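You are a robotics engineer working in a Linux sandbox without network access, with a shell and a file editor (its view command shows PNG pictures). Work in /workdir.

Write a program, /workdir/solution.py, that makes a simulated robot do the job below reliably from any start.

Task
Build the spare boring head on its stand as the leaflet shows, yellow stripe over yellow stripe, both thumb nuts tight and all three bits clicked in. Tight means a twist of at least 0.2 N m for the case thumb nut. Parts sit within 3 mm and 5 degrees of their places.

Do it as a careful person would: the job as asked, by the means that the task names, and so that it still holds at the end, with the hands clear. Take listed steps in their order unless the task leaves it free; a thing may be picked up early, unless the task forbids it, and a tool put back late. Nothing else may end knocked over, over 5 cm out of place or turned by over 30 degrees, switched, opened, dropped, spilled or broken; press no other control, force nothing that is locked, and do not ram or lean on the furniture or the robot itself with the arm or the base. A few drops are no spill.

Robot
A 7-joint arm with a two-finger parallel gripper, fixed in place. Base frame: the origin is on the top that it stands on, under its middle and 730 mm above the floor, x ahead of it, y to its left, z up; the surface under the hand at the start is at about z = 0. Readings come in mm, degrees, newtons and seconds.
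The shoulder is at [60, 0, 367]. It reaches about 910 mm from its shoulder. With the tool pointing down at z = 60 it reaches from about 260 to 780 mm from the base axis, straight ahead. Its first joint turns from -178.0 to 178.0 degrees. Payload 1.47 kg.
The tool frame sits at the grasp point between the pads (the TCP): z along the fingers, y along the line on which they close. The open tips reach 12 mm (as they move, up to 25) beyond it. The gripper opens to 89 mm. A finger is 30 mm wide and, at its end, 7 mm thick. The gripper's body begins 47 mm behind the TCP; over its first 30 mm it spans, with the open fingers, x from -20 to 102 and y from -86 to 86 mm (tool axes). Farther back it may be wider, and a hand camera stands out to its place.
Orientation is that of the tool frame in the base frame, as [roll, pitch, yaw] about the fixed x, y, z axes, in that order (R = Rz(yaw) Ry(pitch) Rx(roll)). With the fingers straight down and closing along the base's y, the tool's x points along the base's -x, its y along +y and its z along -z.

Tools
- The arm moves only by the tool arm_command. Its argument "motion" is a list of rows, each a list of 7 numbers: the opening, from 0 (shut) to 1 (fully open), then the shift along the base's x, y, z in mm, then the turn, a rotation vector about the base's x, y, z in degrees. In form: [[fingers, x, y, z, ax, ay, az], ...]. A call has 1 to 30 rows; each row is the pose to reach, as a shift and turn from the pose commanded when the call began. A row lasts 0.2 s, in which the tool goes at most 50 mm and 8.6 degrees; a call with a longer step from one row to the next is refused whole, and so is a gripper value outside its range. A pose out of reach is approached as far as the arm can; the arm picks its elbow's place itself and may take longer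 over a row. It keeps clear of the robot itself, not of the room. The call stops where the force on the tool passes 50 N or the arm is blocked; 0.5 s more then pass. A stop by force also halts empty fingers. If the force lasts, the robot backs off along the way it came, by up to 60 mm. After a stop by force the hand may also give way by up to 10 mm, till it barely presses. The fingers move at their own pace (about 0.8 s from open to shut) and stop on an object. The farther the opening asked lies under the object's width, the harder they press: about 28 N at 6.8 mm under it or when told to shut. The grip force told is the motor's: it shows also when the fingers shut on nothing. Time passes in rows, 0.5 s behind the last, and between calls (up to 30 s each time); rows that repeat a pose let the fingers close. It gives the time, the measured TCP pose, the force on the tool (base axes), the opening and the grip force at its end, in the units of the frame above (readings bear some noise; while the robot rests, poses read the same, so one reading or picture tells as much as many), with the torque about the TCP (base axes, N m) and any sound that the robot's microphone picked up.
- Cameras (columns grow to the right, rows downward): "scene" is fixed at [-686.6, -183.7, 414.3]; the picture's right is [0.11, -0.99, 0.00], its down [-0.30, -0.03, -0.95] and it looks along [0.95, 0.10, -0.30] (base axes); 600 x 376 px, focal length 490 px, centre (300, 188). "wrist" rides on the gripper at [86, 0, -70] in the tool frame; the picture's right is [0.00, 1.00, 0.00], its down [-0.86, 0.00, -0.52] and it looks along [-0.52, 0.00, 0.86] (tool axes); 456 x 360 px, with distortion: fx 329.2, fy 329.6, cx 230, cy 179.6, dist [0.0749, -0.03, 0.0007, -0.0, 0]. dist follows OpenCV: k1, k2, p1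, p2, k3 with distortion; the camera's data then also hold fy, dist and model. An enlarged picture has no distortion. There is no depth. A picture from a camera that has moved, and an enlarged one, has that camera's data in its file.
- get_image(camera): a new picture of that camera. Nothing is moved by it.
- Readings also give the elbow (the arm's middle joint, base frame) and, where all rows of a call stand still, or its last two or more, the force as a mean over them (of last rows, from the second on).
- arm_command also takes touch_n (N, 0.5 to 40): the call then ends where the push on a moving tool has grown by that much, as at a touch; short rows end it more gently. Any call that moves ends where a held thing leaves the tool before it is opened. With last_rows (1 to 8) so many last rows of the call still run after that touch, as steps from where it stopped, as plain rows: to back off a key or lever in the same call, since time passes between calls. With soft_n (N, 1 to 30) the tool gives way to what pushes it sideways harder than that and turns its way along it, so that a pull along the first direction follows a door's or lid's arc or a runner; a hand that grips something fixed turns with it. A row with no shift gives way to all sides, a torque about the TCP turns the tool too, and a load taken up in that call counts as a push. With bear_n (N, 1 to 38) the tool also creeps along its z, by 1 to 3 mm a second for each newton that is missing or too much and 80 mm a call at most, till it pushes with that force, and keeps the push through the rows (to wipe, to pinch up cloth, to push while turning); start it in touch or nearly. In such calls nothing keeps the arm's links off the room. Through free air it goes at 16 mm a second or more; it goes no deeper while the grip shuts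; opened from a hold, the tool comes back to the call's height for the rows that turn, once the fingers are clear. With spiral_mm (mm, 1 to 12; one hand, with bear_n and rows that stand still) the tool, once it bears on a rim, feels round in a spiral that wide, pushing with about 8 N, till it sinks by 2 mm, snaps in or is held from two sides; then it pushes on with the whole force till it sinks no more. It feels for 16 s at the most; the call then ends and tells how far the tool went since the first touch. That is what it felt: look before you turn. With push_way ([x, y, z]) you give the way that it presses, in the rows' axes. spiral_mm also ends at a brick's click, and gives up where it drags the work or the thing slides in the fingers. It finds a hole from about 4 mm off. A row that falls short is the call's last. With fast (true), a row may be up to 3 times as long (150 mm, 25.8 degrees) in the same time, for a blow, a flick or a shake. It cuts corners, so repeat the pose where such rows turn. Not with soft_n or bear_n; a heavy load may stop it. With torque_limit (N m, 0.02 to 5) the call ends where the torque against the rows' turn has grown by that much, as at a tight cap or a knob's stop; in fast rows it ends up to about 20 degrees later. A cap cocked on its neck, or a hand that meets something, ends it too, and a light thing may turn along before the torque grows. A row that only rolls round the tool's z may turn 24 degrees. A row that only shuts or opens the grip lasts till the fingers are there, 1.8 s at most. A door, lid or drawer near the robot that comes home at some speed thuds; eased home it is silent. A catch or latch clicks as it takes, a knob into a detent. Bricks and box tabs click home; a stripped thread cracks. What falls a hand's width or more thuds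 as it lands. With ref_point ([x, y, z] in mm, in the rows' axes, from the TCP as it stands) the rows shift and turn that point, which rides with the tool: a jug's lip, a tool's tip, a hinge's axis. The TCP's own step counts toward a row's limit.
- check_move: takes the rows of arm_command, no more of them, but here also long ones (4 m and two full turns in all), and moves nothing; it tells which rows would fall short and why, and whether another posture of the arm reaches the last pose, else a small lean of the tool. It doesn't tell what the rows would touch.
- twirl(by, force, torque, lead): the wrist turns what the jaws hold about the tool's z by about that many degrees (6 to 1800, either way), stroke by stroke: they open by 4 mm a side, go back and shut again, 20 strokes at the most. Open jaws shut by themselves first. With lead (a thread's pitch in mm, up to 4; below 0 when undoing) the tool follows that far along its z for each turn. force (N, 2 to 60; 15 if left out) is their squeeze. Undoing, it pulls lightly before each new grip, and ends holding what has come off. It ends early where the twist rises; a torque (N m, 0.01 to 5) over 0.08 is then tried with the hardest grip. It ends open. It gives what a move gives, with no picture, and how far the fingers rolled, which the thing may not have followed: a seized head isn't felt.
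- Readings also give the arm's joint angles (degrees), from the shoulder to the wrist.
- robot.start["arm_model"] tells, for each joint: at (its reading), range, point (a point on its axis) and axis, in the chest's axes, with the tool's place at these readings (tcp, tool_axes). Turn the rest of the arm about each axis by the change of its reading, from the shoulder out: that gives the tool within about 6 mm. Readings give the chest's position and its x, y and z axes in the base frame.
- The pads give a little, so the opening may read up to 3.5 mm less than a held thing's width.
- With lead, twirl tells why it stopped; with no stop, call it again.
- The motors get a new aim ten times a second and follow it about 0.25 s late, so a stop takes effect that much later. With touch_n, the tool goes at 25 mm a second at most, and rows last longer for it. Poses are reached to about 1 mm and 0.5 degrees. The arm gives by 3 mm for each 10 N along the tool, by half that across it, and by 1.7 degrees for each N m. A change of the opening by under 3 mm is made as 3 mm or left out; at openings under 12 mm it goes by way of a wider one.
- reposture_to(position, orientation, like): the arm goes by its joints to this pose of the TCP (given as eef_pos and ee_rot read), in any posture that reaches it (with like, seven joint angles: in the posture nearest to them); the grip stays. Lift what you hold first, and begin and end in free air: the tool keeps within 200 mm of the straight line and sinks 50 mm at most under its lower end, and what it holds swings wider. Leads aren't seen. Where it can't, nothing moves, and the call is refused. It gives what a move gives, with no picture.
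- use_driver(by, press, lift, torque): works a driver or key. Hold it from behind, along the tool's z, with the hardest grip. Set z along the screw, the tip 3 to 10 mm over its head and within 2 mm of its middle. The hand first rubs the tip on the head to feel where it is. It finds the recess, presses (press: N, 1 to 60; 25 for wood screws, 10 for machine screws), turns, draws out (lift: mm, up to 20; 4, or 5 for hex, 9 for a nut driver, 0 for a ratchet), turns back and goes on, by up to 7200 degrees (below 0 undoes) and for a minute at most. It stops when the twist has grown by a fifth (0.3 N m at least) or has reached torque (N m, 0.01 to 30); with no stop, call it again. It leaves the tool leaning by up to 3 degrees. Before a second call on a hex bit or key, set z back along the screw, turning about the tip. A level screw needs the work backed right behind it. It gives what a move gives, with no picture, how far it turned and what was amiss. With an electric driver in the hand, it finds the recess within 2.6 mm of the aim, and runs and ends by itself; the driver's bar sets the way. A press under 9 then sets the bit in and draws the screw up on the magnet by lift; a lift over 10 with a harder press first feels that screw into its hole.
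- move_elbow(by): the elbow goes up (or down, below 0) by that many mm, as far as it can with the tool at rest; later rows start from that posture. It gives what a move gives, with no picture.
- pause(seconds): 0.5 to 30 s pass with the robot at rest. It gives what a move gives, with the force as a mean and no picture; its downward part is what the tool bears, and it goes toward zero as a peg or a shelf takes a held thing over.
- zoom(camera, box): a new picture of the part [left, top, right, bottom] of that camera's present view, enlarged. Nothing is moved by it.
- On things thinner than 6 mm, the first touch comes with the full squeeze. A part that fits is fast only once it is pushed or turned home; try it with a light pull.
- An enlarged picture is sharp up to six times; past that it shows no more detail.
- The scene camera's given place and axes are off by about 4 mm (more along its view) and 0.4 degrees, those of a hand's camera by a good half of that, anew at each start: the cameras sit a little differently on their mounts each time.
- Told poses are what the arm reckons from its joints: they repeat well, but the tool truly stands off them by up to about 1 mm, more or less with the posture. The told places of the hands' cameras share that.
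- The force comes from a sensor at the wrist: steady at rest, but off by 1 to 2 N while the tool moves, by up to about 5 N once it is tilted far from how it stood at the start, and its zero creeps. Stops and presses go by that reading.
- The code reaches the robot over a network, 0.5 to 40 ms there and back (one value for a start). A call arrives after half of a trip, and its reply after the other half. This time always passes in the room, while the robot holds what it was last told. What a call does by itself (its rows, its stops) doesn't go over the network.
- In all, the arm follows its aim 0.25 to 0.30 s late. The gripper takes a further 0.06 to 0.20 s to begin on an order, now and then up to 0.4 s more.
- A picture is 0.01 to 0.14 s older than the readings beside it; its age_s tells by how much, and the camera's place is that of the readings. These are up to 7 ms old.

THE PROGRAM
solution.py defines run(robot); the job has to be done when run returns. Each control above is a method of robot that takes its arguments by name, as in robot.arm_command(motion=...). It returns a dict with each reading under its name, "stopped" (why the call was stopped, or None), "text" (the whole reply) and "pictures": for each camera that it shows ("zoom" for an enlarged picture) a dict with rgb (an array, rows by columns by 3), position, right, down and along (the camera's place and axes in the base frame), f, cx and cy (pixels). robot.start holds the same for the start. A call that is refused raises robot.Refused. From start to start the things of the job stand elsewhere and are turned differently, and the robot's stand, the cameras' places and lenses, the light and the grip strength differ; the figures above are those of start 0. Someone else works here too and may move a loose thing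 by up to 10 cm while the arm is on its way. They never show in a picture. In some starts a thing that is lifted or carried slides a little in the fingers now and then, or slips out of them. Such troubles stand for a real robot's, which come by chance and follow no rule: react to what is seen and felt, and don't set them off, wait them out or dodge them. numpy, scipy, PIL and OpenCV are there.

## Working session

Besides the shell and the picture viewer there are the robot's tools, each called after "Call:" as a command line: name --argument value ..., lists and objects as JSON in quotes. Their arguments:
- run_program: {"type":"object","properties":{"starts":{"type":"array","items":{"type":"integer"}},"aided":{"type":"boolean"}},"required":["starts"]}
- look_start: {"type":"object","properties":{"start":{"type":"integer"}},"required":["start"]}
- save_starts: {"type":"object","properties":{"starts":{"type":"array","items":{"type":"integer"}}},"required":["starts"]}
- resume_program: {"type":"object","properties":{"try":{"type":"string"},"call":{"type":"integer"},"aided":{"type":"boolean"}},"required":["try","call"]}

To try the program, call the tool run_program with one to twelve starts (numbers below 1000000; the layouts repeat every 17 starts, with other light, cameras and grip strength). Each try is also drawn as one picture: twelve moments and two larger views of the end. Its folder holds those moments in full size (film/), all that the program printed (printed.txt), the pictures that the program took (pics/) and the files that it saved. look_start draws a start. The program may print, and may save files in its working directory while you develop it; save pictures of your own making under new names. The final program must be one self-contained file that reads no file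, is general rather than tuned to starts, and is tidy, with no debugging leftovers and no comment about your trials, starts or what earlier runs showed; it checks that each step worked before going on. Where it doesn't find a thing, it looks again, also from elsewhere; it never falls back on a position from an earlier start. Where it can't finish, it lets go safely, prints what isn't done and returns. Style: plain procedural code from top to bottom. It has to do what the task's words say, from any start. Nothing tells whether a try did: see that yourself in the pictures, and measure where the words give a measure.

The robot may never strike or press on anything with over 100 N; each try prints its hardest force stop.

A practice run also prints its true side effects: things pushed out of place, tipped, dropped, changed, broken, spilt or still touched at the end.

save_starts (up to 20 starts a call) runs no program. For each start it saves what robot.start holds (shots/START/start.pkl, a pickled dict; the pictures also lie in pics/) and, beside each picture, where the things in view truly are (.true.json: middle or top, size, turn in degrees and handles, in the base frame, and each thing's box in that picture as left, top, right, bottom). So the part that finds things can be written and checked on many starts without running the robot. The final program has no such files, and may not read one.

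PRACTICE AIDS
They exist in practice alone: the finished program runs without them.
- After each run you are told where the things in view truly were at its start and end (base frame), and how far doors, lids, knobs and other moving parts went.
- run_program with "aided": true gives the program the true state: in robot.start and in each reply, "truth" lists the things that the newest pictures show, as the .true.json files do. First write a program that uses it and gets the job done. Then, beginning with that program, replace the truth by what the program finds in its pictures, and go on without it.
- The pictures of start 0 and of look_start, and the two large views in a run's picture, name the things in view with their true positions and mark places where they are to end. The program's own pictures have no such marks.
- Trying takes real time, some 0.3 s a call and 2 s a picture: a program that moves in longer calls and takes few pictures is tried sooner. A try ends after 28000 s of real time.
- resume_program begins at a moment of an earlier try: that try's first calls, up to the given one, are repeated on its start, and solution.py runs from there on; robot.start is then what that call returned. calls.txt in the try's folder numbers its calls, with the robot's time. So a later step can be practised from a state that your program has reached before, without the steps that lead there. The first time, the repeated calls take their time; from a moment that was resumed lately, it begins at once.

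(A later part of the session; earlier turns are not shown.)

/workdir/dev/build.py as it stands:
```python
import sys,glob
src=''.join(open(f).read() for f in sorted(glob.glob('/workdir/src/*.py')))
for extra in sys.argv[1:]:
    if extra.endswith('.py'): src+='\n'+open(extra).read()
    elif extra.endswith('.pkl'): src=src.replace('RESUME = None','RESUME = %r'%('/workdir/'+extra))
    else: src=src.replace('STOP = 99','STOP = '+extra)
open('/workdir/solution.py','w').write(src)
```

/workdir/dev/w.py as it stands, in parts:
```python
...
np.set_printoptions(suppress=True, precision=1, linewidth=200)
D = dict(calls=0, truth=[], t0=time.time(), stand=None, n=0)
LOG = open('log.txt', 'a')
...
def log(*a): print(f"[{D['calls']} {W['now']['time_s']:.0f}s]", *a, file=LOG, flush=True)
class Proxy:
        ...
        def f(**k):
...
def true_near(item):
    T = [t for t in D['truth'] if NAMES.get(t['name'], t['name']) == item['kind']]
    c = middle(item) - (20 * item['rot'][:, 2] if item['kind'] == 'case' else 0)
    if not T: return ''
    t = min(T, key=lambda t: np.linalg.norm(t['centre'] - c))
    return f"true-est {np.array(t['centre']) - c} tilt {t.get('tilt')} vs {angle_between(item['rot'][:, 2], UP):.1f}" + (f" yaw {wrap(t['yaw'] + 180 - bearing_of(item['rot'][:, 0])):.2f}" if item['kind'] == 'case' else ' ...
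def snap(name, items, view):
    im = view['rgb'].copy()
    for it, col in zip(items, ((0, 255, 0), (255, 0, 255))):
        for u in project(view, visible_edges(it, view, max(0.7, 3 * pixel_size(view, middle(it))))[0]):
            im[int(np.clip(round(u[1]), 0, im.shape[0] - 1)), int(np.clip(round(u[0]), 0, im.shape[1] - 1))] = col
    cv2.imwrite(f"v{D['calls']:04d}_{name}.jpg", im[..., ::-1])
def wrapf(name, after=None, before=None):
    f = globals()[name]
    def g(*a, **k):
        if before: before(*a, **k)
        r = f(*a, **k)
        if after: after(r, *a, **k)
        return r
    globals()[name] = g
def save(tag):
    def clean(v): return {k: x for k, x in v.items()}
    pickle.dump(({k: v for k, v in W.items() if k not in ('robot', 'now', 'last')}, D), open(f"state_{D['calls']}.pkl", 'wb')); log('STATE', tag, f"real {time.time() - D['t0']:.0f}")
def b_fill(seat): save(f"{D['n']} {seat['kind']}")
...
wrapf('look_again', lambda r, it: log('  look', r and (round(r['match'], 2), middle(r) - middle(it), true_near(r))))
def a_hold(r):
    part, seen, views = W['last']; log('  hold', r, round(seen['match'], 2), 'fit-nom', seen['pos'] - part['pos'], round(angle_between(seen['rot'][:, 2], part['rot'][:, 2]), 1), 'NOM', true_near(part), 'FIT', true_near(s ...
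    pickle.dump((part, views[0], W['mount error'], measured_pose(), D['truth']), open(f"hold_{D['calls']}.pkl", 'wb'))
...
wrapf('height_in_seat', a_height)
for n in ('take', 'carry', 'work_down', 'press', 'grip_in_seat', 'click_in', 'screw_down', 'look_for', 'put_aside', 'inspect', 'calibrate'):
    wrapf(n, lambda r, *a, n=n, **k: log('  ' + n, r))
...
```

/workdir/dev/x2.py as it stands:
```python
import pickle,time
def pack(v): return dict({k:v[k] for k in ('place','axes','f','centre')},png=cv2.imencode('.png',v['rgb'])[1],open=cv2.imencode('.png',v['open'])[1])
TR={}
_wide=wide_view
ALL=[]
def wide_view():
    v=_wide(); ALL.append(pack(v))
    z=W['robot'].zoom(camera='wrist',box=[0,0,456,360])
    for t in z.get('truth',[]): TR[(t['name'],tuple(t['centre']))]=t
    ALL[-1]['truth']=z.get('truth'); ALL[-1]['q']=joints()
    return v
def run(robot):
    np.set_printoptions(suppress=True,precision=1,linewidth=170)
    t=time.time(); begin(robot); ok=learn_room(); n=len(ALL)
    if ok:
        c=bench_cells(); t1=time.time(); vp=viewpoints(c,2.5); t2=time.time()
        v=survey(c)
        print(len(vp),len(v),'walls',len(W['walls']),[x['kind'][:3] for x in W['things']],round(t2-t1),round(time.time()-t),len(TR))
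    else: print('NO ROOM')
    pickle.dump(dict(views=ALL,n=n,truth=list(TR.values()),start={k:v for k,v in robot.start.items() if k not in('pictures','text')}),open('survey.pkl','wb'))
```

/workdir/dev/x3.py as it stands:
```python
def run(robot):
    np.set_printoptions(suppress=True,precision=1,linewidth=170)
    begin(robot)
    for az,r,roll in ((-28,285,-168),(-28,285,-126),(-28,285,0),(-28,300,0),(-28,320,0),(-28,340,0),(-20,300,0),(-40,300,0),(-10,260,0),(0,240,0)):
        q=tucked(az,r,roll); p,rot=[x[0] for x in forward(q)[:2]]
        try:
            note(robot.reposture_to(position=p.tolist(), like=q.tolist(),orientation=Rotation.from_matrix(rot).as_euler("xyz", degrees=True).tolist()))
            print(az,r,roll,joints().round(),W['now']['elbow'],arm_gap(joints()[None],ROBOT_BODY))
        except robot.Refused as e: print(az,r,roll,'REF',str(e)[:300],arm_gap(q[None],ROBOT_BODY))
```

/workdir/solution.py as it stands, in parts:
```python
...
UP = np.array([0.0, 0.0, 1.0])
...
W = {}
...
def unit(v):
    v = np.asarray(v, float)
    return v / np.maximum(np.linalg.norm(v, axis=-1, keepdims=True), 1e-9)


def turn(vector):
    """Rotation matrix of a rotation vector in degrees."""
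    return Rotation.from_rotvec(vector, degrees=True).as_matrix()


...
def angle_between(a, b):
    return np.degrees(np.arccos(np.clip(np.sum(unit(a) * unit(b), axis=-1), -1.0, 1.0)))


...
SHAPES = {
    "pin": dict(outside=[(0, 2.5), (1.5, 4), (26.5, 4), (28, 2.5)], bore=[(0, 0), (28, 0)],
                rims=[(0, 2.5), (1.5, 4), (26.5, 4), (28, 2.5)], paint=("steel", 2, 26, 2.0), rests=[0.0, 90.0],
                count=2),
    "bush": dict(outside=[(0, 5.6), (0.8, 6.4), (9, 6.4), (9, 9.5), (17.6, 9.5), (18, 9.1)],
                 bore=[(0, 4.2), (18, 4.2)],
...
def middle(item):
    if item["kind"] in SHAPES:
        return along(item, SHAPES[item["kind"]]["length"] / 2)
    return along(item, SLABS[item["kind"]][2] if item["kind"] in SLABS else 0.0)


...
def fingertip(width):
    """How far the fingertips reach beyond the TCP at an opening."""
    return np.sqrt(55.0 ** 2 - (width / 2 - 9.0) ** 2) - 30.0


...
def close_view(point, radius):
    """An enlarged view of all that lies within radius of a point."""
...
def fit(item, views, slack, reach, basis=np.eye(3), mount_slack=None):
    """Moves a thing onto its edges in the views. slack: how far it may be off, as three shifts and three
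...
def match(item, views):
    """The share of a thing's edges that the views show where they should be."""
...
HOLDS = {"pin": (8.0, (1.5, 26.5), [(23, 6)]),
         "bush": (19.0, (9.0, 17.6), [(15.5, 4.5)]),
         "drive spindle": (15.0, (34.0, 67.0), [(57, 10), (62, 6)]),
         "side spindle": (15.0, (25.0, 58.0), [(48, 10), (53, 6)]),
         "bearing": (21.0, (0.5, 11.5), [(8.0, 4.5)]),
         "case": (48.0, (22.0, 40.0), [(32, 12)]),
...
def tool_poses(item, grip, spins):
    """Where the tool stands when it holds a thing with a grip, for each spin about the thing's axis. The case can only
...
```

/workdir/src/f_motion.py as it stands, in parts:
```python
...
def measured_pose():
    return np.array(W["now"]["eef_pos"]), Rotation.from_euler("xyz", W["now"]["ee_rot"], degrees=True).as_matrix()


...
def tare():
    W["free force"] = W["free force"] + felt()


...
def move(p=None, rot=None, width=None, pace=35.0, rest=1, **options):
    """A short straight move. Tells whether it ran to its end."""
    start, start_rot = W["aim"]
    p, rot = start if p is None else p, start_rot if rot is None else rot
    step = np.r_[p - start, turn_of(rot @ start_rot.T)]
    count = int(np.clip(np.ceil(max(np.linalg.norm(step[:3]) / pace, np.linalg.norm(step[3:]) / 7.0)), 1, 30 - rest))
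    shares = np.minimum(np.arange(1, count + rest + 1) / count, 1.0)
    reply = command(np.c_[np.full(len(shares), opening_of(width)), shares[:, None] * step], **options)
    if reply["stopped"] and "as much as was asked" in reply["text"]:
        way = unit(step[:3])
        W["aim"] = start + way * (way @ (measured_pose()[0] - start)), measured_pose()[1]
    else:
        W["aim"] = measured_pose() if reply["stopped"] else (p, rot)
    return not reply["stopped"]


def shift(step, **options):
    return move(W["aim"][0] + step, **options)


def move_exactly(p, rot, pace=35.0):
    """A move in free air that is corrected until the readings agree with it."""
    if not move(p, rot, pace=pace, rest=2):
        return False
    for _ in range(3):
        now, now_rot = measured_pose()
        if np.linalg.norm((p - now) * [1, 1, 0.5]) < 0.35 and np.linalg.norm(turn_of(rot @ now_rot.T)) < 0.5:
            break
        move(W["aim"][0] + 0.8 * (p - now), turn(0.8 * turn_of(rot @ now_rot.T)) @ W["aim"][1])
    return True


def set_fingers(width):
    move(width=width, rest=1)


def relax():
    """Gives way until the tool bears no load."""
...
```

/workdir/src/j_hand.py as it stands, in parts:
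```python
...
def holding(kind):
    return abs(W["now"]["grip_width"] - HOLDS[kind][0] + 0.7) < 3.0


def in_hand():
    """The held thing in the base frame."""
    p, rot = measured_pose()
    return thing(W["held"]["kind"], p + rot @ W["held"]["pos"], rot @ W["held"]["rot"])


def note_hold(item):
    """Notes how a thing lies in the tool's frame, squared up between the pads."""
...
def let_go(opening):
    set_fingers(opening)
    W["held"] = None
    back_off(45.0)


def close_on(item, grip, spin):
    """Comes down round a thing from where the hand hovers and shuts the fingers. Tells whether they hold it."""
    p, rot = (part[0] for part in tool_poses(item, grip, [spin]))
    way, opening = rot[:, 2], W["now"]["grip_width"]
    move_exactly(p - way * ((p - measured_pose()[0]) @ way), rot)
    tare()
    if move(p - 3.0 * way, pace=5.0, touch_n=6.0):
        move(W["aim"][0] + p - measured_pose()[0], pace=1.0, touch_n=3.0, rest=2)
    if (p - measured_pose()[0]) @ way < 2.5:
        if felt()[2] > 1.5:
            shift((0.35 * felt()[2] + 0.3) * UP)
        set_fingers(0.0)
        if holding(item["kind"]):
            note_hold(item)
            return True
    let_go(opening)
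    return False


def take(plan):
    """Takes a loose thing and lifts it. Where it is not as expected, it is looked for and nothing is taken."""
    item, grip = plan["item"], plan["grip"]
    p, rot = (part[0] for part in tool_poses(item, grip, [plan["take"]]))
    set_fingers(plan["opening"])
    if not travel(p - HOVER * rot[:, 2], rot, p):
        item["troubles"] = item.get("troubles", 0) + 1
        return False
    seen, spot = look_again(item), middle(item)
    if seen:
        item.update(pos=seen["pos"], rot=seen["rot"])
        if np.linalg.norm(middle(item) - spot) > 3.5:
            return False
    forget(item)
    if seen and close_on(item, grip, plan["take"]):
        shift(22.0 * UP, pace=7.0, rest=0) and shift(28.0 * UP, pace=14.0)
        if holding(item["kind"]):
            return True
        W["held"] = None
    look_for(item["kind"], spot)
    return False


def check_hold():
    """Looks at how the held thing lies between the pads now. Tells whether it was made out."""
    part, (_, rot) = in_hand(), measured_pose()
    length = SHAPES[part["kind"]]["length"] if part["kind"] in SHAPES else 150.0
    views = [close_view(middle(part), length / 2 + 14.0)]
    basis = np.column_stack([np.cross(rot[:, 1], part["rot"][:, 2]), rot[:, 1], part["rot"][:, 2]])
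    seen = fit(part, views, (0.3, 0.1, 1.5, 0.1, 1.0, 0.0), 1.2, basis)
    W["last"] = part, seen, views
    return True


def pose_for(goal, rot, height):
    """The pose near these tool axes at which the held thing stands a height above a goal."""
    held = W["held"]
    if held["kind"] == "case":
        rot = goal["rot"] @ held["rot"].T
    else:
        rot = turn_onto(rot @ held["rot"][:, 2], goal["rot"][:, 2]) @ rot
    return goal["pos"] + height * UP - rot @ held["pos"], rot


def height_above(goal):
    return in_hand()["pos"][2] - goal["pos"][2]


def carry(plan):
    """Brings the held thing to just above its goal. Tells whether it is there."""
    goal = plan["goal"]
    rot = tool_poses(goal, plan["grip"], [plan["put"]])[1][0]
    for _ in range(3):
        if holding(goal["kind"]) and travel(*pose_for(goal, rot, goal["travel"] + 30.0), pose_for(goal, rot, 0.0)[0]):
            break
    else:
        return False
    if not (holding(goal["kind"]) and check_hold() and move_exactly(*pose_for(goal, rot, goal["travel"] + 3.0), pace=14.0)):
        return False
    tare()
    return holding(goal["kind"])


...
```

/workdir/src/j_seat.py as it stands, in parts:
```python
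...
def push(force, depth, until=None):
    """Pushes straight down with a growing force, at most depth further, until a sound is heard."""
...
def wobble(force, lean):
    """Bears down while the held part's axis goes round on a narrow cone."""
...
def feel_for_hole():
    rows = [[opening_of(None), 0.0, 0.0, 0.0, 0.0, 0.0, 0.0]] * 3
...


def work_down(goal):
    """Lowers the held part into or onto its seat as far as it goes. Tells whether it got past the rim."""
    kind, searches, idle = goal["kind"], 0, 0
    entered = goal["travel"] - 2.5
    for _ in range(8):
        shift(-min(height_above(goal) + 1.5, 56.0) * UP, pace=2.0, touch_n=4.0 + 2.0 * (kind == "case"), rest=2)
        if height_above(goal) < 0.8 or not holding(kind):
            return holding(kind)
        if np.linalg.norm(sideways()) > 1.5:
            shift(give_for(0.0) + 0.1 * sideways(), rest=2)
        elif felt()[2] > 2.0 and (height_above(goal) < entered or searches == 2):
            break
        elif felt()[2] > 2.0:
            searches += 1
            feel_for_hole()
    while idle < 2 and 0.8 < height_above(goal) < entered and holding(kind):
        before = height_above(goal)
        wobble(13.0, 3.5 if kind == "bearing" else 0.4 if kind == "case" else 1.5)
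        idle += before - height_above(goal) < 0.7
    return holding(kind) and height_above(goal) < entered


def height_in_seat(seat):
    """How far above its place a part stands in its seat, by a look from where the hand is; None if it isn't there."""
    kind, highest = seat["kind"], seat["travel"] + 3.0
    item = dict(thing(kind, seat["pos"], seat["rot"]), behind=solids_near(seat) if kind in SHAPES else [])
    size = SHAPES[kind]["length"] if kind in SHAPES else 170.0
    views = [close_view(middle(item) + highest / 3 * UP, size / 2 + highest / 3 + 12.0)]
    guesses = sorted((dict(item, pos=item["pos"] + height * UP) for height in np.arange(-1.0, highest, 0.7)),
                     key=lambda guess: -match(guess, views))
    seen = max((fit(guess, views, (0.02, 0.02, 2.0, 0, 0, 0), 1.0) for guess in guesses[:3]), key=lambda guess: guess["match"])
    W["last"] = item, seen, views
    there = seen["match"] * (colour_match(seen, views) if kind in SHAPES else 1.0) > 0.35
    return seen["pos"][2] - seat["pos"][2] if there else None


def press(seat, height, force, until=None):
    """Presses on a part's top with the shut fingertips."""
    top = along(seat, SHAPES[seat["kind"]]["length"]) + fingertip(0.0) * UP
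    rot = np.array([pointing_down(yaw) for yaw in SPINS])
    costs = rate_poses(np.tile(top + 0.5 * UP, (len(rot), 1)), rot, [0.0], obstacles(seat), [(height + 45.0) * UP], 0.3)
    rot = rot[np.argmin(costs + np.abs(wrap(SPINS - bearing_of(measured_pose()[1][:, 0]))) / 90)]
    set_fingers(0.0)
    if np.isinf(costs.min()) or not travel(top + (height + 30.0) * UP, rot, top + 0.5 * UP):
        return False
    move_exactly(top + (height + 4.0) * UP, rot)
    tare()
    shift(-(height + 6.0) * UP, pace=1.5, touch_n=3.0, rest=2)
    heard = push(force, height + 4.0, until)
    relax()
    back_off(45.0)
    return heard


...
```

```bash
cd /workdir && python3 - <<'E'
import re
def sub(path, old, new):
    s=open(path).read(); assert s.count(old)==1, (path, old[:60], s.count(old)); open(path,'w').write(s.replace(old,new))
def cut(path, start, end, new):
    s=open(path).read(); i=s.index(start); j=s.index(end,i) if end else len(s); open(path,'w').write(s[:i]+new+s[j:])
open('dev/ed.py','w').write('''def sub(path, old, new):
    path='/workdir/'+path; s=open(path).read(); assert s.count(old)==1, (path, old[:60], s.count(old)); open(path,'w').write(s.replace(old,new))
def cut(path, start, end, new):
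    path='/workdir/'+path; s=open(path).read(); i=s.index(start); j=s.index(end,i+1) if end else len(s); open(path,'w').write(s[:i]+new+s[j:])
''')
cut('src/f_motion.py','def move_exactly','def set_fingers','')
cut('src/j_hand.py','def close_on','def take','''def close_on(item, grip, spin):
    """Comes down round a thing from where the hand hovers and shuts the fingers. Tells whether they hold it."""
    p, rot = (part[0] for part in tool_poses(item, grip, [spin]))
    way, opening = rot[:, 2], W["now"]["grip_width"]
    move(p - way * ((p - measured_pose()[0]) @ way), rot)
    tare()
    if move(p - 3.0 * way, pace=5.0, touch_n=6.0):
        move(p, pace=1.0, touch_n=3.0, rest=2)
    if (p - measured_pose()[0]) @ way < 2.5:
        set_fingers(0.0)
        if holding(item["kind"]):
            note_hold(item)
            return True
    let_go(opening)
    return False


''')
cut('src/j_hand.py','def check_hold','def pose_for','''def check_hold():
    """Looks at how the held thing lies between the pads now, since it may have slid. Tells whether it was made out."""
    part, rot = in_hand(), measured_pose()[1]
    length = SHAPES[part["kind"]]["length"] if part["kind"] in SHAPES else 150.0
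    views = [close_view(middle(part), length / 2 + 14.0)]
    basis = np.column_stack([unit(np.cross(rot[:, 1], UP)), rot[:, 1], UP])
    slack = (0.3, 0.1, 1.5, 0.1, 1.0, 0.0) if part["kind"] in SHAPES else (1.5, 0.5, 1.5, 0.5, 1.0, 0.5)
    seen = fit(part, views, slack, 1.2, basis)
    if seen["match"] < 0.62:
        tips = [turn(angle * rot[:, 1]) for angle in (0, 4, -4, 8, -8, 13, -13, 19, -19)]
        pinch = measured_pose()[0] + fingertip(HOLDS[part["kind"]][0] + 0.0) * rot[:, 2] - 3.0 * rot[:, 2]
        slid = sorted((dict(part, pos=pinch + tip @ (part["pos"] - pinch) - drop * UP, rot=tip @ part["rot"])
                       for tip in tips for drop in np.arange(-2.0, 12.0, 0.8)), key=lambda guess: -match(guess, views))
        other = max((fit(guess, views, slack, 1.2, basis) for guess in slid[:4]), key=lambda guess: guess["match"])
        seen = other if other["match"] > seen["match"] + 0.08 else seen
    moved = np.linalg.norm(middle(seen) - middle(part)) > 1.2 or angle_between(seen["rot"][:, 2], part["rot"][:, 2]) > 2.0
    if seen["match"] > 0.45 and moved:
        note_hold(seen)
    return seen["match"] > 0.3


''')
sub('src/j_hand.py','''    if not (holding(goal["kind"]) and check_hold() and move_exactly(*pose_for(goal, rot, goal["travel"] + 3.0), pace=14.0)):
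        return False
    tare()
    return holding(goal["kind"])
''','''    if not (holding(goal["kind"]) and check_hold()):
        return False
    move(*pose_for(goal, rot, goal["travel"] + 22.0))
    tare()
    move(*pose_for(goal, rot, goal["travel"] + 3.0), pace=4.0, touch_n=5.0)
    return holding(goal["kind"])
''')
cut('src/j_seat.py','def work_down','def height_in_seat','''def work_down(goal):
    """Lowers the held part into or onto its seat as far as it goes. Tells whether it got past the rim."""
    kind, entered, idle = goal["kind"], goal["travel"] - 2.5, 0
    while idle < 3 and holding(kind) and height_above(goal) > 0.8:
        start = height_above(goal)
        shift(-min(start + 1.5, 56.0) * UP, pace=2.0, touch_n=4.0, rest=2)
        caught = height_above(goal)
        if caught > 0.8 and holding(kind):
            push(9.0, 2.5)
            if height_above(goal) > max(entered, caught - 2.0):
                feel_for_hole()
            elif height_above(goal) > max(0.8, caught - 2.0):
                wobble(13.0, 3.5 if kind == "bearing" else 0.4 if kind == "case" else 1.5)
            relax()
        idle += start - height_above(goal) < 1.0
    return holding(kind) and height_above(goal) < entered


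''')
sub('src/j_seat.py','    W["last"] = item, seen, views\n','')
sub('src/j_seat.py','''    move_exactly(top + (height + 4.0) * UP, rot)
    tare()
    shift(-(height + 6.0) * UP, pace=1.5, touch_n=3.0, rest=2)
''','''    tare()
    if move(top + (height + 4.0) * UP, rot, pace=4.0, touch_n=4.0):
        shift(-(height + 6.0) * UP, pace=1.5, touch_n=3.0, rest=2)
''')
sub('src/j_seat.py','''    W["aim"] = measured_pose()
    relax()


def work_down''','''    W["aim"] = measured_pose()


def work_down''')
cut('dev/w.py','def a_hold','for n in (','''wrapf('close_view', lambda v, *a: D.update(view=v))
wrapf('fit', lambda r, *a, **k: D['fits'].append(r))
def b_hold(): D['nom'] = in_hand(); D['fits'] = []
def a_hold(r):
    part, seen = D['nom'], max(D['fits'], key=lambda f: f['match']); log('  hold', r, round(seen['match'], 2), len(D['fits']), 'fit-nom', seen['pos'] - part['pos'], round(angle_between(seen['rot'][:, 2], part['rot'][:, 2]), 1), 'NOM', true_near(part), 'NOW', true_near(in_hand())); snap('hold', [seen, part], D['view'])
    pickle.dump((part, {k: v for k, v in D['view'].items() if k != 'soft'}, W['mount error'], measured_pose(), D['truth']), open(f"hold_{D['calls']}.pkl", 'wb'))
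wrapf('check_hold', a_hold, b_hold)
def a_height(r, seat):
    seen = max(D['fits'], key=lambda f: f['match']); log('  height', r and round(r, 1), round(seen['match'], 2), 'SEAT', true_near(seat)); snap('height', [seen], D['view'])
wrapf('height_in_seat', a_height, lambda seat: D.update(fits=[]))
''')
sub('dev/w.py',"stand=None, n=0)","stand=None, n=0, fits=[])")
sub('dev/w.py',"if k not in ('robot', 'now', 'last')}, D)","if k not in ('robot', 'now')}, {k: v for k, v in D.items() if k not in ('view', 'fits', 'nom')})")
E
grep -n move_exactly src/*.py; python3 dev/build.py dev/w.py runs/031_start27/state_550.pkl 11 && python3 -c "import ast;ast.parse(open('solution.py').read())"
```

```text
(no output)
```

Call:
resume_program --try "031_start27" --call 550 --aided true

```text
start 27: the program ran to its end; ended at 1122 s after 309 calls; force stops 0; side effects: none; picture: runs/033_start27/film.png
truly, at the start (base frame, mm): bronze bush middle [561.0, -359.0, 9.0], turned -27.0 degrees; side spindle middle [632.0, -385.0, 30.0], turned 29.0 degrees; bronze bush middle [476.0, -317.0, 19.0], turned 13.0 degrees; drive spindle middle [805.0, -118.0, 34.0], turned 106.0 degrees; needle bearing middle [35.0, -302.0, 6.0], turned 33.0 degrees; bronze bush middle [633.0, -112.0, 9.0], turned -25.0 degrees; side spindle middle [353.0, -376.0, 30.0], turned -33.0 degrees; needle bearing middle [69.0, -396.0, 6.0], turned -77.0 degrees; dowel pin middle [592.0, -358.0, 14.0], turned -62.0 degrees; dowel pin middle [580.0, -324.0, 14.0], turned -56.0 degrees; gear case middle [253.0, -59.0, 20.0], turned -154.0 degrees; case thumb nut middle [659.0, -301.0, 9.0], turned 3.0 degrees; case thumb nut middle [590.0, -66.0, 9.0], turned 97.0 degrees; dowel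 drill middle [212.0, -336.0, 34.0], turned 71.0 degrees; hinge cup bit middle [141.0, -178.0, 12.0], turned 22.0 degrees; dowel drill middle [161.0, -319.0, 34.0], turned 71.0 degrees
truly, at the end (base frame, mm): side spindle middle [425.0, -255.0, 80.0], turned 92.0 degrees; needle bearing middle [376.0, -255.0, 83.0], turned 150.0 degrees; drive spindle middle [381.0, -402.0, 12.0], turned -62.0 degrees; needle bearing middle [400.0, -261.0, 71.0], turned 135.0 degrees; bronze bush middle [400.0, -261.0, 56.0], turned -53.0 degrees; side spindle middle [376.0, -255.0, 80.0], turned 21.0 degrees; needle bearing middle [425.0, -255.0, 81.0], turned 30.0 degrees; dowel pin middle [450.0, -270.0, 58.0], turned 157.0 degrees; dowel pin middle [350.0, -246.0, 58.0], turned 63.0 degrees; gear case middle [253.0, -59.0, 20.0], turned -154.0 degrees; case thumb nut middle [659.0, -301.0, 9.0], turned 3.0 degrees; case thumb nut middle [590.0, -66.0, 9.0], turned 97.0 degrees; dowel drill middle [212.0, -336.0, 34.0], turned 71.0 degrees; hinge cup bit middle [141.0, -178.0, 12.0], turned 22.0 degrees; dowel drill middle [161.0, -319.0, 34.0], turned 71.0 degrees; bit holder middle [161.0, -319.0, 11.0], turned 161.0 degrees
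left 0
```

```bash
cd /workdir && grep -v '      \.' runs/033_start27/log.txt | cut -c1-200 | tail -100
```

```text
[550 641s] STATE 8 bearing real 0
[550 641s]  plan ('bearing', array([  35.6, -301.9,    6.1]), 0, array([0. , 8. , 0. , 4.5]), True, np.float64(5.5))
[554 647s]   look (np.float64(0.93), array([-0.4,  0.1, -0.1]), 'true-est [-0.2 -0.3  0. ] tilt 0 vs 0.0')
[560 657s]   take True
[563 661s]   hold True 0.87 1 fit-nom [ 0.1  0.1 -0.5] 0.3 NOM true-est [0.6 0.1 0.1] tilt 0 vs 0.2 NOW true-est [0.6 0.1 0.1] tilt 0 vs 0.2
[565 664s]   carry True
[566 669s]   work_down True
[569 672s]   height -1.9 0.46 SEAT true-est [ -2.4   0.6 -11. ] tilt 0 vs 0.0
[569 672s] FILLED bearing
[569 672s] STATE 9 bearing real 29
[569 672s]  plan ('bearing', array([  69.5, -396. ,    6.1]), 0, array([0. , 8. , 0. , 4.5]), True, np.float64(5.0))
[573 677s]   look (np.float64(0.92), array([-0.5, -0.2, -0.1]), 'true-est [-0.1  0.3 -0. ] tilt 0 vs 0.0')
[579 686s]   take True
[582 690s]   hold True 0.87 1 fit-nom [ 0.1  0.1 -0.6] 0.0 NOM true-est [0.5 0.2 0.1] tilt 0 vs 0.1 NOW true-est [0.5 0.2 0.1] tilt 0 vs 0.1
[584 692s]   carry True
[591 706s]     wobbled to 95.6
[601 723s]     wobbled to 87.8
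[612 741s]     wobbled to 81.4
[622 758s]     wobbled to 73.5
[625 761s]   work_down True
[628 763s]   height 4.7 0.83 SEAT true-est [-0.3 -0.5  4. ] tilt 2 vs 0.0
[634 772s]   grip_in_seat True
[640 784s]     wobbled to 72.6
[644 789s]   work_down True
[647 791s]   height -1.7 0.8 SEAT true-est [ 0.7 -0.5 -1. ] tilt 2 vs 0.0
[647 791s] FILLED bearing
[647 791s] STATE 10 bearing real 194
[647 791s]  plan ('bearing', array([ 409. , -391.7,    6.1]), 0, array([0. , 8. , 0. , 4.5]), True, np.float64(5.0))
[651 797s]   look None
[656 802s]   inspect True
[656 802s]   look_for True
[656 802s]   take False
[656 802s]  plan ('bearing', array([ 384.3, -366.7,    5.7]), 0, array([0. , 8. , 0. , 4.5]), True, np.float64(5.0))
[659 806s]   look (np.float64(0.8), array([ 0.2, -0.2, -0. ]), 'true-est [-0.4 -0.2  0.3] tilt 0 vs 0.0')
[665 817s]   take True
[668 819s]   hold True 0.91 1 fit-nom [-0.1  0.1  0.5] 0.1 NOM true-est [-0.8 -0.3  0.1] tilt 0 vs 0.1 NOW true-est [-0.8 -0.3  0.1] tilt 0 vs 0.1
[670 822s]   carry True
[679 838s]     wobbled to 96.6
[687 853s]     wobbled to 90.5
[696 868s]     wobbled to 85.1
[704 883s]     wobbled to 80.4
[713 898s]     wobbled to 76.7
[722 914s]     wobbled to 75.1
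[726 918s]   work_down True
[729 921s]   height 13.3 0.85 SEAT true-est [-0.3 -0.3 14. ] tilt 2 vs 0.0
[735 930s]   grip_in_seat True
[741 942s]     wobbled to 83.0
[750 957s]     wobbled to 78.8
[759 973s]     wobbled to 75.1
[762 976s]   work_down True
[765 979s]   height 8.8 0.87 SEAT true-est [-0.3 -0.3  8. ] tilt 2 vs 0.0
[771 987s]   grip_in_seat True
[777 999s]     wobbled to 78.7
[785 1014s]     wobbled to 73.3
[788 1017s]   work_down True
[791 1020s]   height 3.2 0.64 SEAT true-est [-0.3  0.7  5. ] tilt 3 vs 0.0
[797 1028s]   grip_in_seat True
[801 1038s]     wobbled to 73.7
[805 1042s]   work_down True
[808 1045s]   height 4.0 0.77 SEAT true-est [-0.3  0.7  4. ] tilt 1 vs 0.0
[814 1054s]   grip_in_seat True
[819 1064s]     wobbled to 74.1
[822 1068s]   work_down True
[825 1071s]   height 2.7 0.86 SEAT true-est [-0.3 -0.3  2. ] tilt 3 vs 0.0
[831 1079s]   grip_in_seat True
[836 1090s]     wobbled to 73.0
[839 1094s]   work_down True
[842 1096s]   height 1.8 0.84 SEAT true-est [-0.3 -0.3  1. ] tilt 3 vs 0.0
[848 1105s]   grip_in_seat True
[852 1115s]     wobbled to 72.3
[856 1119s]   work_down True
[859 1122s]   height -0.6 0.82 SEAT true-est [-0.3 -0.3  1. ] tilt 3 vs 0.0
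[859 1122s] FILLED bearing
[859 1122s] STATE end real 619
```

View /workdir/runs/033_start27/film.png

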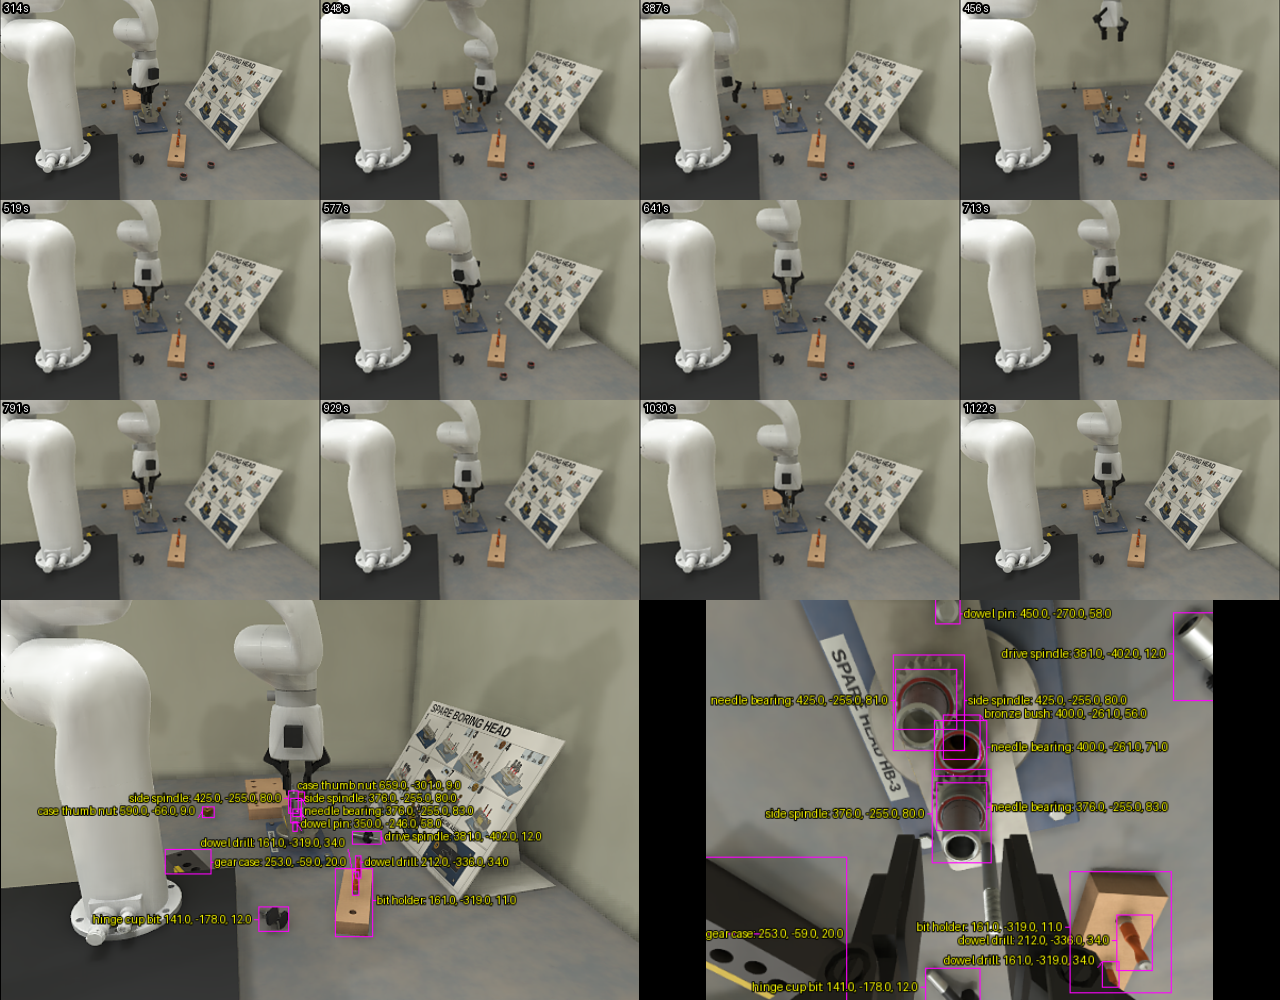

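```bash
cd /workdir && awk -F'[][ ]' '($2>=584 && $2<=626) || ($2>=734 && $2<=752)' runs/033_start27/log.txt | cut -c1-160; ls dev; ls runs
```

```text
[584 690s]      . arm {'touch_n': 5.0} [424.3, -254.5, 142.6] F [-0.3  0.   0.1] Mz 0.02 w 20.5
[584 692s]   carry True
[585 692s]      . arm {'touch_n': 4.0} [423.7, -254.9, 135.6] F [-0.3  0.  -0.1] Mz 0.01 w 20.5 touch
[586 694s]      . arm  [424.1, -254.7, 135.6] F [-0.2 -0.6  3.5] Mz 0.01 w 20.5
[587 695s]      . arm  [424.2, -254.5, 135.0] F [-0.2 -0.8  5.5] Mz 0.01 w 20.5
[588 696s]      . arm  [424.2, -254.4, 134.4] F [-0.3 -0.4  5.5] Mz 0.01 w 20.5
[589 697s]      . arm  [423.9, -254.2, 134.0] F [ 1.1 -0.6  5.3] Mz 0.01 w 20.5
[590 698s]      . arm  [424.0, -254.3, 133.9] F [ 0.4 -0.5  7.8] Mz 0.01 w 20.5
[591 700s]      . arm {'bear_n': 13.0} [423.8, -254.6, 124.6] F [-1.3  1.  13.1] Mz 0.0 w 20.5
[591 706s]     wobbled to 95.6
[592 706s]      . arm  [423.8, -254.5, 124.6] F [ 0.2 -0.4  5.2] Mz 0.0 w 20.5
[593 707s]      . arm  [423.7, -254.6, 124.6] F [ 1.9 -0.8  2.3] Mz 0.01 w 20.5
[594 708s]      . arm  [423.6, -254.6, 124.6] F [ 0.9 -0.5  0.7] Mz 0.01 w 20.5
[595 710s]      . arm  [423.7, -254.7, 124.6] F [ 0.4 -0.3  0.3] Mz 0.01 w 20.5
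[596 711s]      . arm {'touch_n': 4.0} [423.5, -254.5, 124.6] F [-0.4  0.   0.9] Mz 0.01 w 20.5 touch
[597 712s]      . arm  [424.0, -254.8, 124.5] F [-1.1  0.7  4.5] Mz 0.01 w 20.5
[598 713s]      . arm  [424.0, -254.6, 124.5] F [-1.3  0.1  5.8] Mz 0.0 w 20.5
[599 714s]      . arm  [424.0, -254.6, 124.5] F [-0.3  0.2  7.2] Mz 0.01 w 20.5
[600 715s]      . arm  [424.0, -254.6, 124.5] F [-1.3  0.7  9.5] Mz 0.0 w 20.5
[601 716s]      . arm {'bear_n': 13.0} [423.8, -254.7, 116.8] F [-0.9  0.1 11.5] Mz 0.01 w 20.5
[601 723s]     wobbled to 87.8
[602 723s]      . arm  [423.9, -254.8, 116.9] F [-0.1 -0.3  4.7] Mz 0.01 w 20.5
[603 724s]      . arm  [423.8, -254.8, 116.9] F [ 1.5 -0.3  2.5] Mz 0.01 w 20.5
[604 725s]      . arm  [423.6, -254.8, 116.9] F [ 1.8 -0.4  2.7] Mz 0.01 w 20.5
[605 726s]      . arm  [424.1, -254.9, 116.9] F [-0.7 -0.1  0.7] Mz 0.0 w 20.5
[606 728s]      . arm  [424.3, -254.6, 117.7] F [-0.6 -0.1 -0.5] Mz 0.0 w 20.5
[607 729s]      . arm {'touch_n': 4.0} [424.6, -254.8, 117.8] F [-0.3  0.   0. ] Mz 0.01 w 20.5 touch
[608 730s]      . arm  [424.6, -254.9, 117.8] F [-0.3  0.6  3.5] Mz 0.0 w 20.5
[609 731s]      . arm  [424.5, -254.8, 117.8] F [-0.4 -0.1  6.9] Mz 0.01 w 20.5
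[610 732s]      . arm  [424.5, -254.8, 117.8] F [-0.3 -0.1  6.6] Mz 0.0 w 20.5
[611 733s]      . arm  [424.6, -254.9, 117.8] F [-1.3  0.7  8.9] Mz 0.01 w 20.5
[612 734s]      . arm {'bear_n': 13.0} [424.6, -255.4, 110.4] F [-0.8  0.4 11.1] Mz 0.01 w 20.5
[612 741s]     wobbled to 81.4
[613 741s]      . arm  [424.5, -255.4, 110.4] F [0.5 0.  5.7] Mz 0.02 w 20.5
[614 742s]      . arm  [424.2, -255.1, 110.4] F [ 0.4 -0.5  2.5] Mz 0.02 w 20.5
[615 743s]      . arm  [424.3, -255.2, 110.5] F [-0.2  0.3  2.8] Mz 0.01 w 20.5
[616 744s]      . arm  [424.2, -255.2, 110.4] F [-0.6  0.   0.4] Mz 0.01 w 20.5
[617 745s]      . arm {'touch_n': 4.0} [424.4, -255.3, 110.4] F [-0.4  0.3  0.7] Mz 0.01 w 20.5 touch
[618 746s]      . arm  [424.3, -255.1, 110.4] F [-0.4 -0.6  3.7] Mz 0.02 w 20.5
[619 748s]      . arm  [424.3, -255.1, 110.4] F [-0.2 -0.1  7.3] Mz 0.0 w 20.5
[620 749s]      . arm  [424.3, -255.1, 110.4] F [0.  0.2 7.1] Mz 0.01 w 20.5
[621 750s]      . arm  [424.4, -255.1, 110.4] F [-0.7  0.7  9.1] Mz 0.02 w 20.5
[622 751s]      . arm {'bear_n': 13.0} [424.2, -254.9, 102.5] F [ 0.  1. 10.] Mz 0.02 w 20.0
[622 758s]     wobbled to 73.5
[623 758s]      . arm  [424.3, -254.9, 102.5] F [ 0.1 -0.4  5. ] Mz 0.01 w 20.0
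[624 759s]      . arm  [424.4, -254.8, 102.5] F [-0.8 -0.5  3.5] Mz 0.01 w 20.0
[625 760s]      . arm  [423.3, -254.5, 102.6] F [ 0.4 -0.1  0.2] Mz 0.01 w 20.0
[625 761s]   work_down True
[626 761s]      . arm  [423.2, -254.5, 102.5] F [-0.1  0.   0. ] Mz 0.02 w 26.5
[734 927s]      . arm {'touch_n': 3.0} [376.6, -254.8, 117.9] F [-0.1 -0.2  0.2] Mz 0.01 w 26.0
[735 928s]      . arm  [376.5, -254.8, 117.9] F [-0.1  0.3  0.2] Mz 0.01 w 20.5
[735 930s]   grip_in_seat True
[736 930s]      . arm {'touch_n': 4.0} [376.7, -255.0, 117.9] F [-0.4 -0.1  0.5] Mz 0.01 w 20.5 touch
[737 930s]      . arm  [376.7, -254.9, 117.9] F [-0.3 -0.6  3.6] Mz 0.01 w 20.5
[738 932s]      . arm  [376.7, -255.0, 117.8] F [-0.1 -0.1  7.3] Mz 0.0 w 20.5
[739 933s]      . arm  [376.7, -255.0, 117.8] F [ 0.1 -0.1  7.3] Mz 0.0 w 20.5
[740 934s]      . arm  [376.7, -255.0, 117.8] F [-0.7  0.9 10. ] Mz 0.02 w 20.5
[741 935s]      . arm {'bear_n': 13.0} [376.9, -255.4, 111.6] F [ 0.  -0.4 12.1] Mz 0.02 w 20.5
[741 942s]     wobbled to 83.0
[742 942s]      . arm  [377.0, -255.6, 111.7] F [ 0.3 -0.8  4.4] Mz 0.02 w 20.5
[743 943s]      . arm  [376.9, -255.3, 111.6] F [ 1.  -1.9  2.1] Mz 0.02 w 20.5
[744 944s]      . arm  [377.0, -255.3, 111.7] F [ 0.6 -0.7  3.4] Mz 0.02 w 20.5
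[745 945s]      . arm  [377.2, -255.8, 111.7] F [-0.1  0.6  0.7] Mz 0.02 w 20.5
[746 946s]      . arm {'touch_n': 4.0} [377.2, -255.9, 111.7] F [-0.3  0.3  0.4] Mz 0.01 w 20.5 touch
[747 947s]      . arm  [377.0, -256.0, 111.6] F [0.  0.8 4.1] Mz 0.02 w 20.5
[748 948s]      . arm  [377.0, -255.8, 111.6] F [-0.7  1.1  7.8] Mz 0.01 w 20.5
[749 950s]      . arm  [377.0, -255.8, 111.6] F [-0.7  0.8  7.9] Mz 0.01 w 20.5
[750 951s]      . arm {'bear_n': 13.0} [377.6, -256.7, 107.4] F [-0.2  0.5 11.8] Mz 0.02 w 20.0
[750 957s]     wobbled to 78.8
[751 957s]      . arm  [377.1, -256.2, 107.4] F [0.1 0.1 3.9] Mz 0.01 w 20.0
[752 958s]      . arm  [377.2, -256.1, 107.5] F [ 1.6 -1.9  2. ] Mz 0.01 w 20.0
base0.py
build.py
cal11.npy
data.py
ed.py
lib.py
m1.py
m2.py
m3.py
meas.py
t1.py
t10.py
t11.py
t12.py
t2.py
t3.py
t4.py
t5.py
t6.py
t7.py
t8.py
t9.py
w.py
x0.py
x1.py
x2.py
x3.py
x4.py
x5.py
002_start1
003_start0
004_start7
006_start11
007_start11
008_start2
009_start11
010_start2
010_start34
011_start11
012_start11
013_start11
014_start11
015_start11
016_start11
017_start11
018_start11
019_start11
020_start11
021_start11
022_start11
023_start11
024_start11
025_start3
026_start102
026_start105
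026_start113
027_start103
027_start104
027_start106
027_start107
027_start108
027_start109
027_start110
028_start111
028_start112
028_start114
028_start115
028_start116
028_start117
028_start118
029_start103
030_start109
031_start27
032_start27
033_start27
```

```bash
cd /workdir && for r in 017 018 019 020 021 022 023 024; do echo "== $r"; grep -n -i -E "bearing|press" runs/${r}_start11/printed.txt | head -4 | cut -c1-200; wc -l runs/${r}_start11/printed.txt; done; grep -n "def \|^#" dev/x2.py dev/x3.py dev/x4.py | head -40
```

```text
== 017
13 runs/017_start11/printed.txt
== 018
21 runs/018_start11/printed.txt
== 019
8 runs/019_start11/printed.txt
== 020
9 runs/020_start11/printed.txt
== 021
11 runs/021_start11/printed.txt
== 022
23 runs/022_start11/printed.txt
== 023
30 runs/023_start11/printed.txt
== 024
21 runs/024_start11/printed.txt
dev/x2.py:2:def pack(v): return dict({k:v[k] for k in ('place','axes','f','centre')},png=cv2.imencode('.png',v['rgb'])[1],open=cv2.imencode('.png',v['open'])[1])
dev/x2.py:6:def wide_view():
dev/x2.py:12:def run(robot):
dev/x3.py:1:def run(robot):
dev/x4.py:1:def run(robot):
dev/x4.py:4:    def st(t): print(t,W['now']['time_s'],measured_pose()[0],W['now']['ee_rot'],joints().round().astype(int),np.round(W['now']['elbow']),W['now']['stopped'])
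dev/x4.py:5:    def wob():
dev/x4.py:7:    def low():
```

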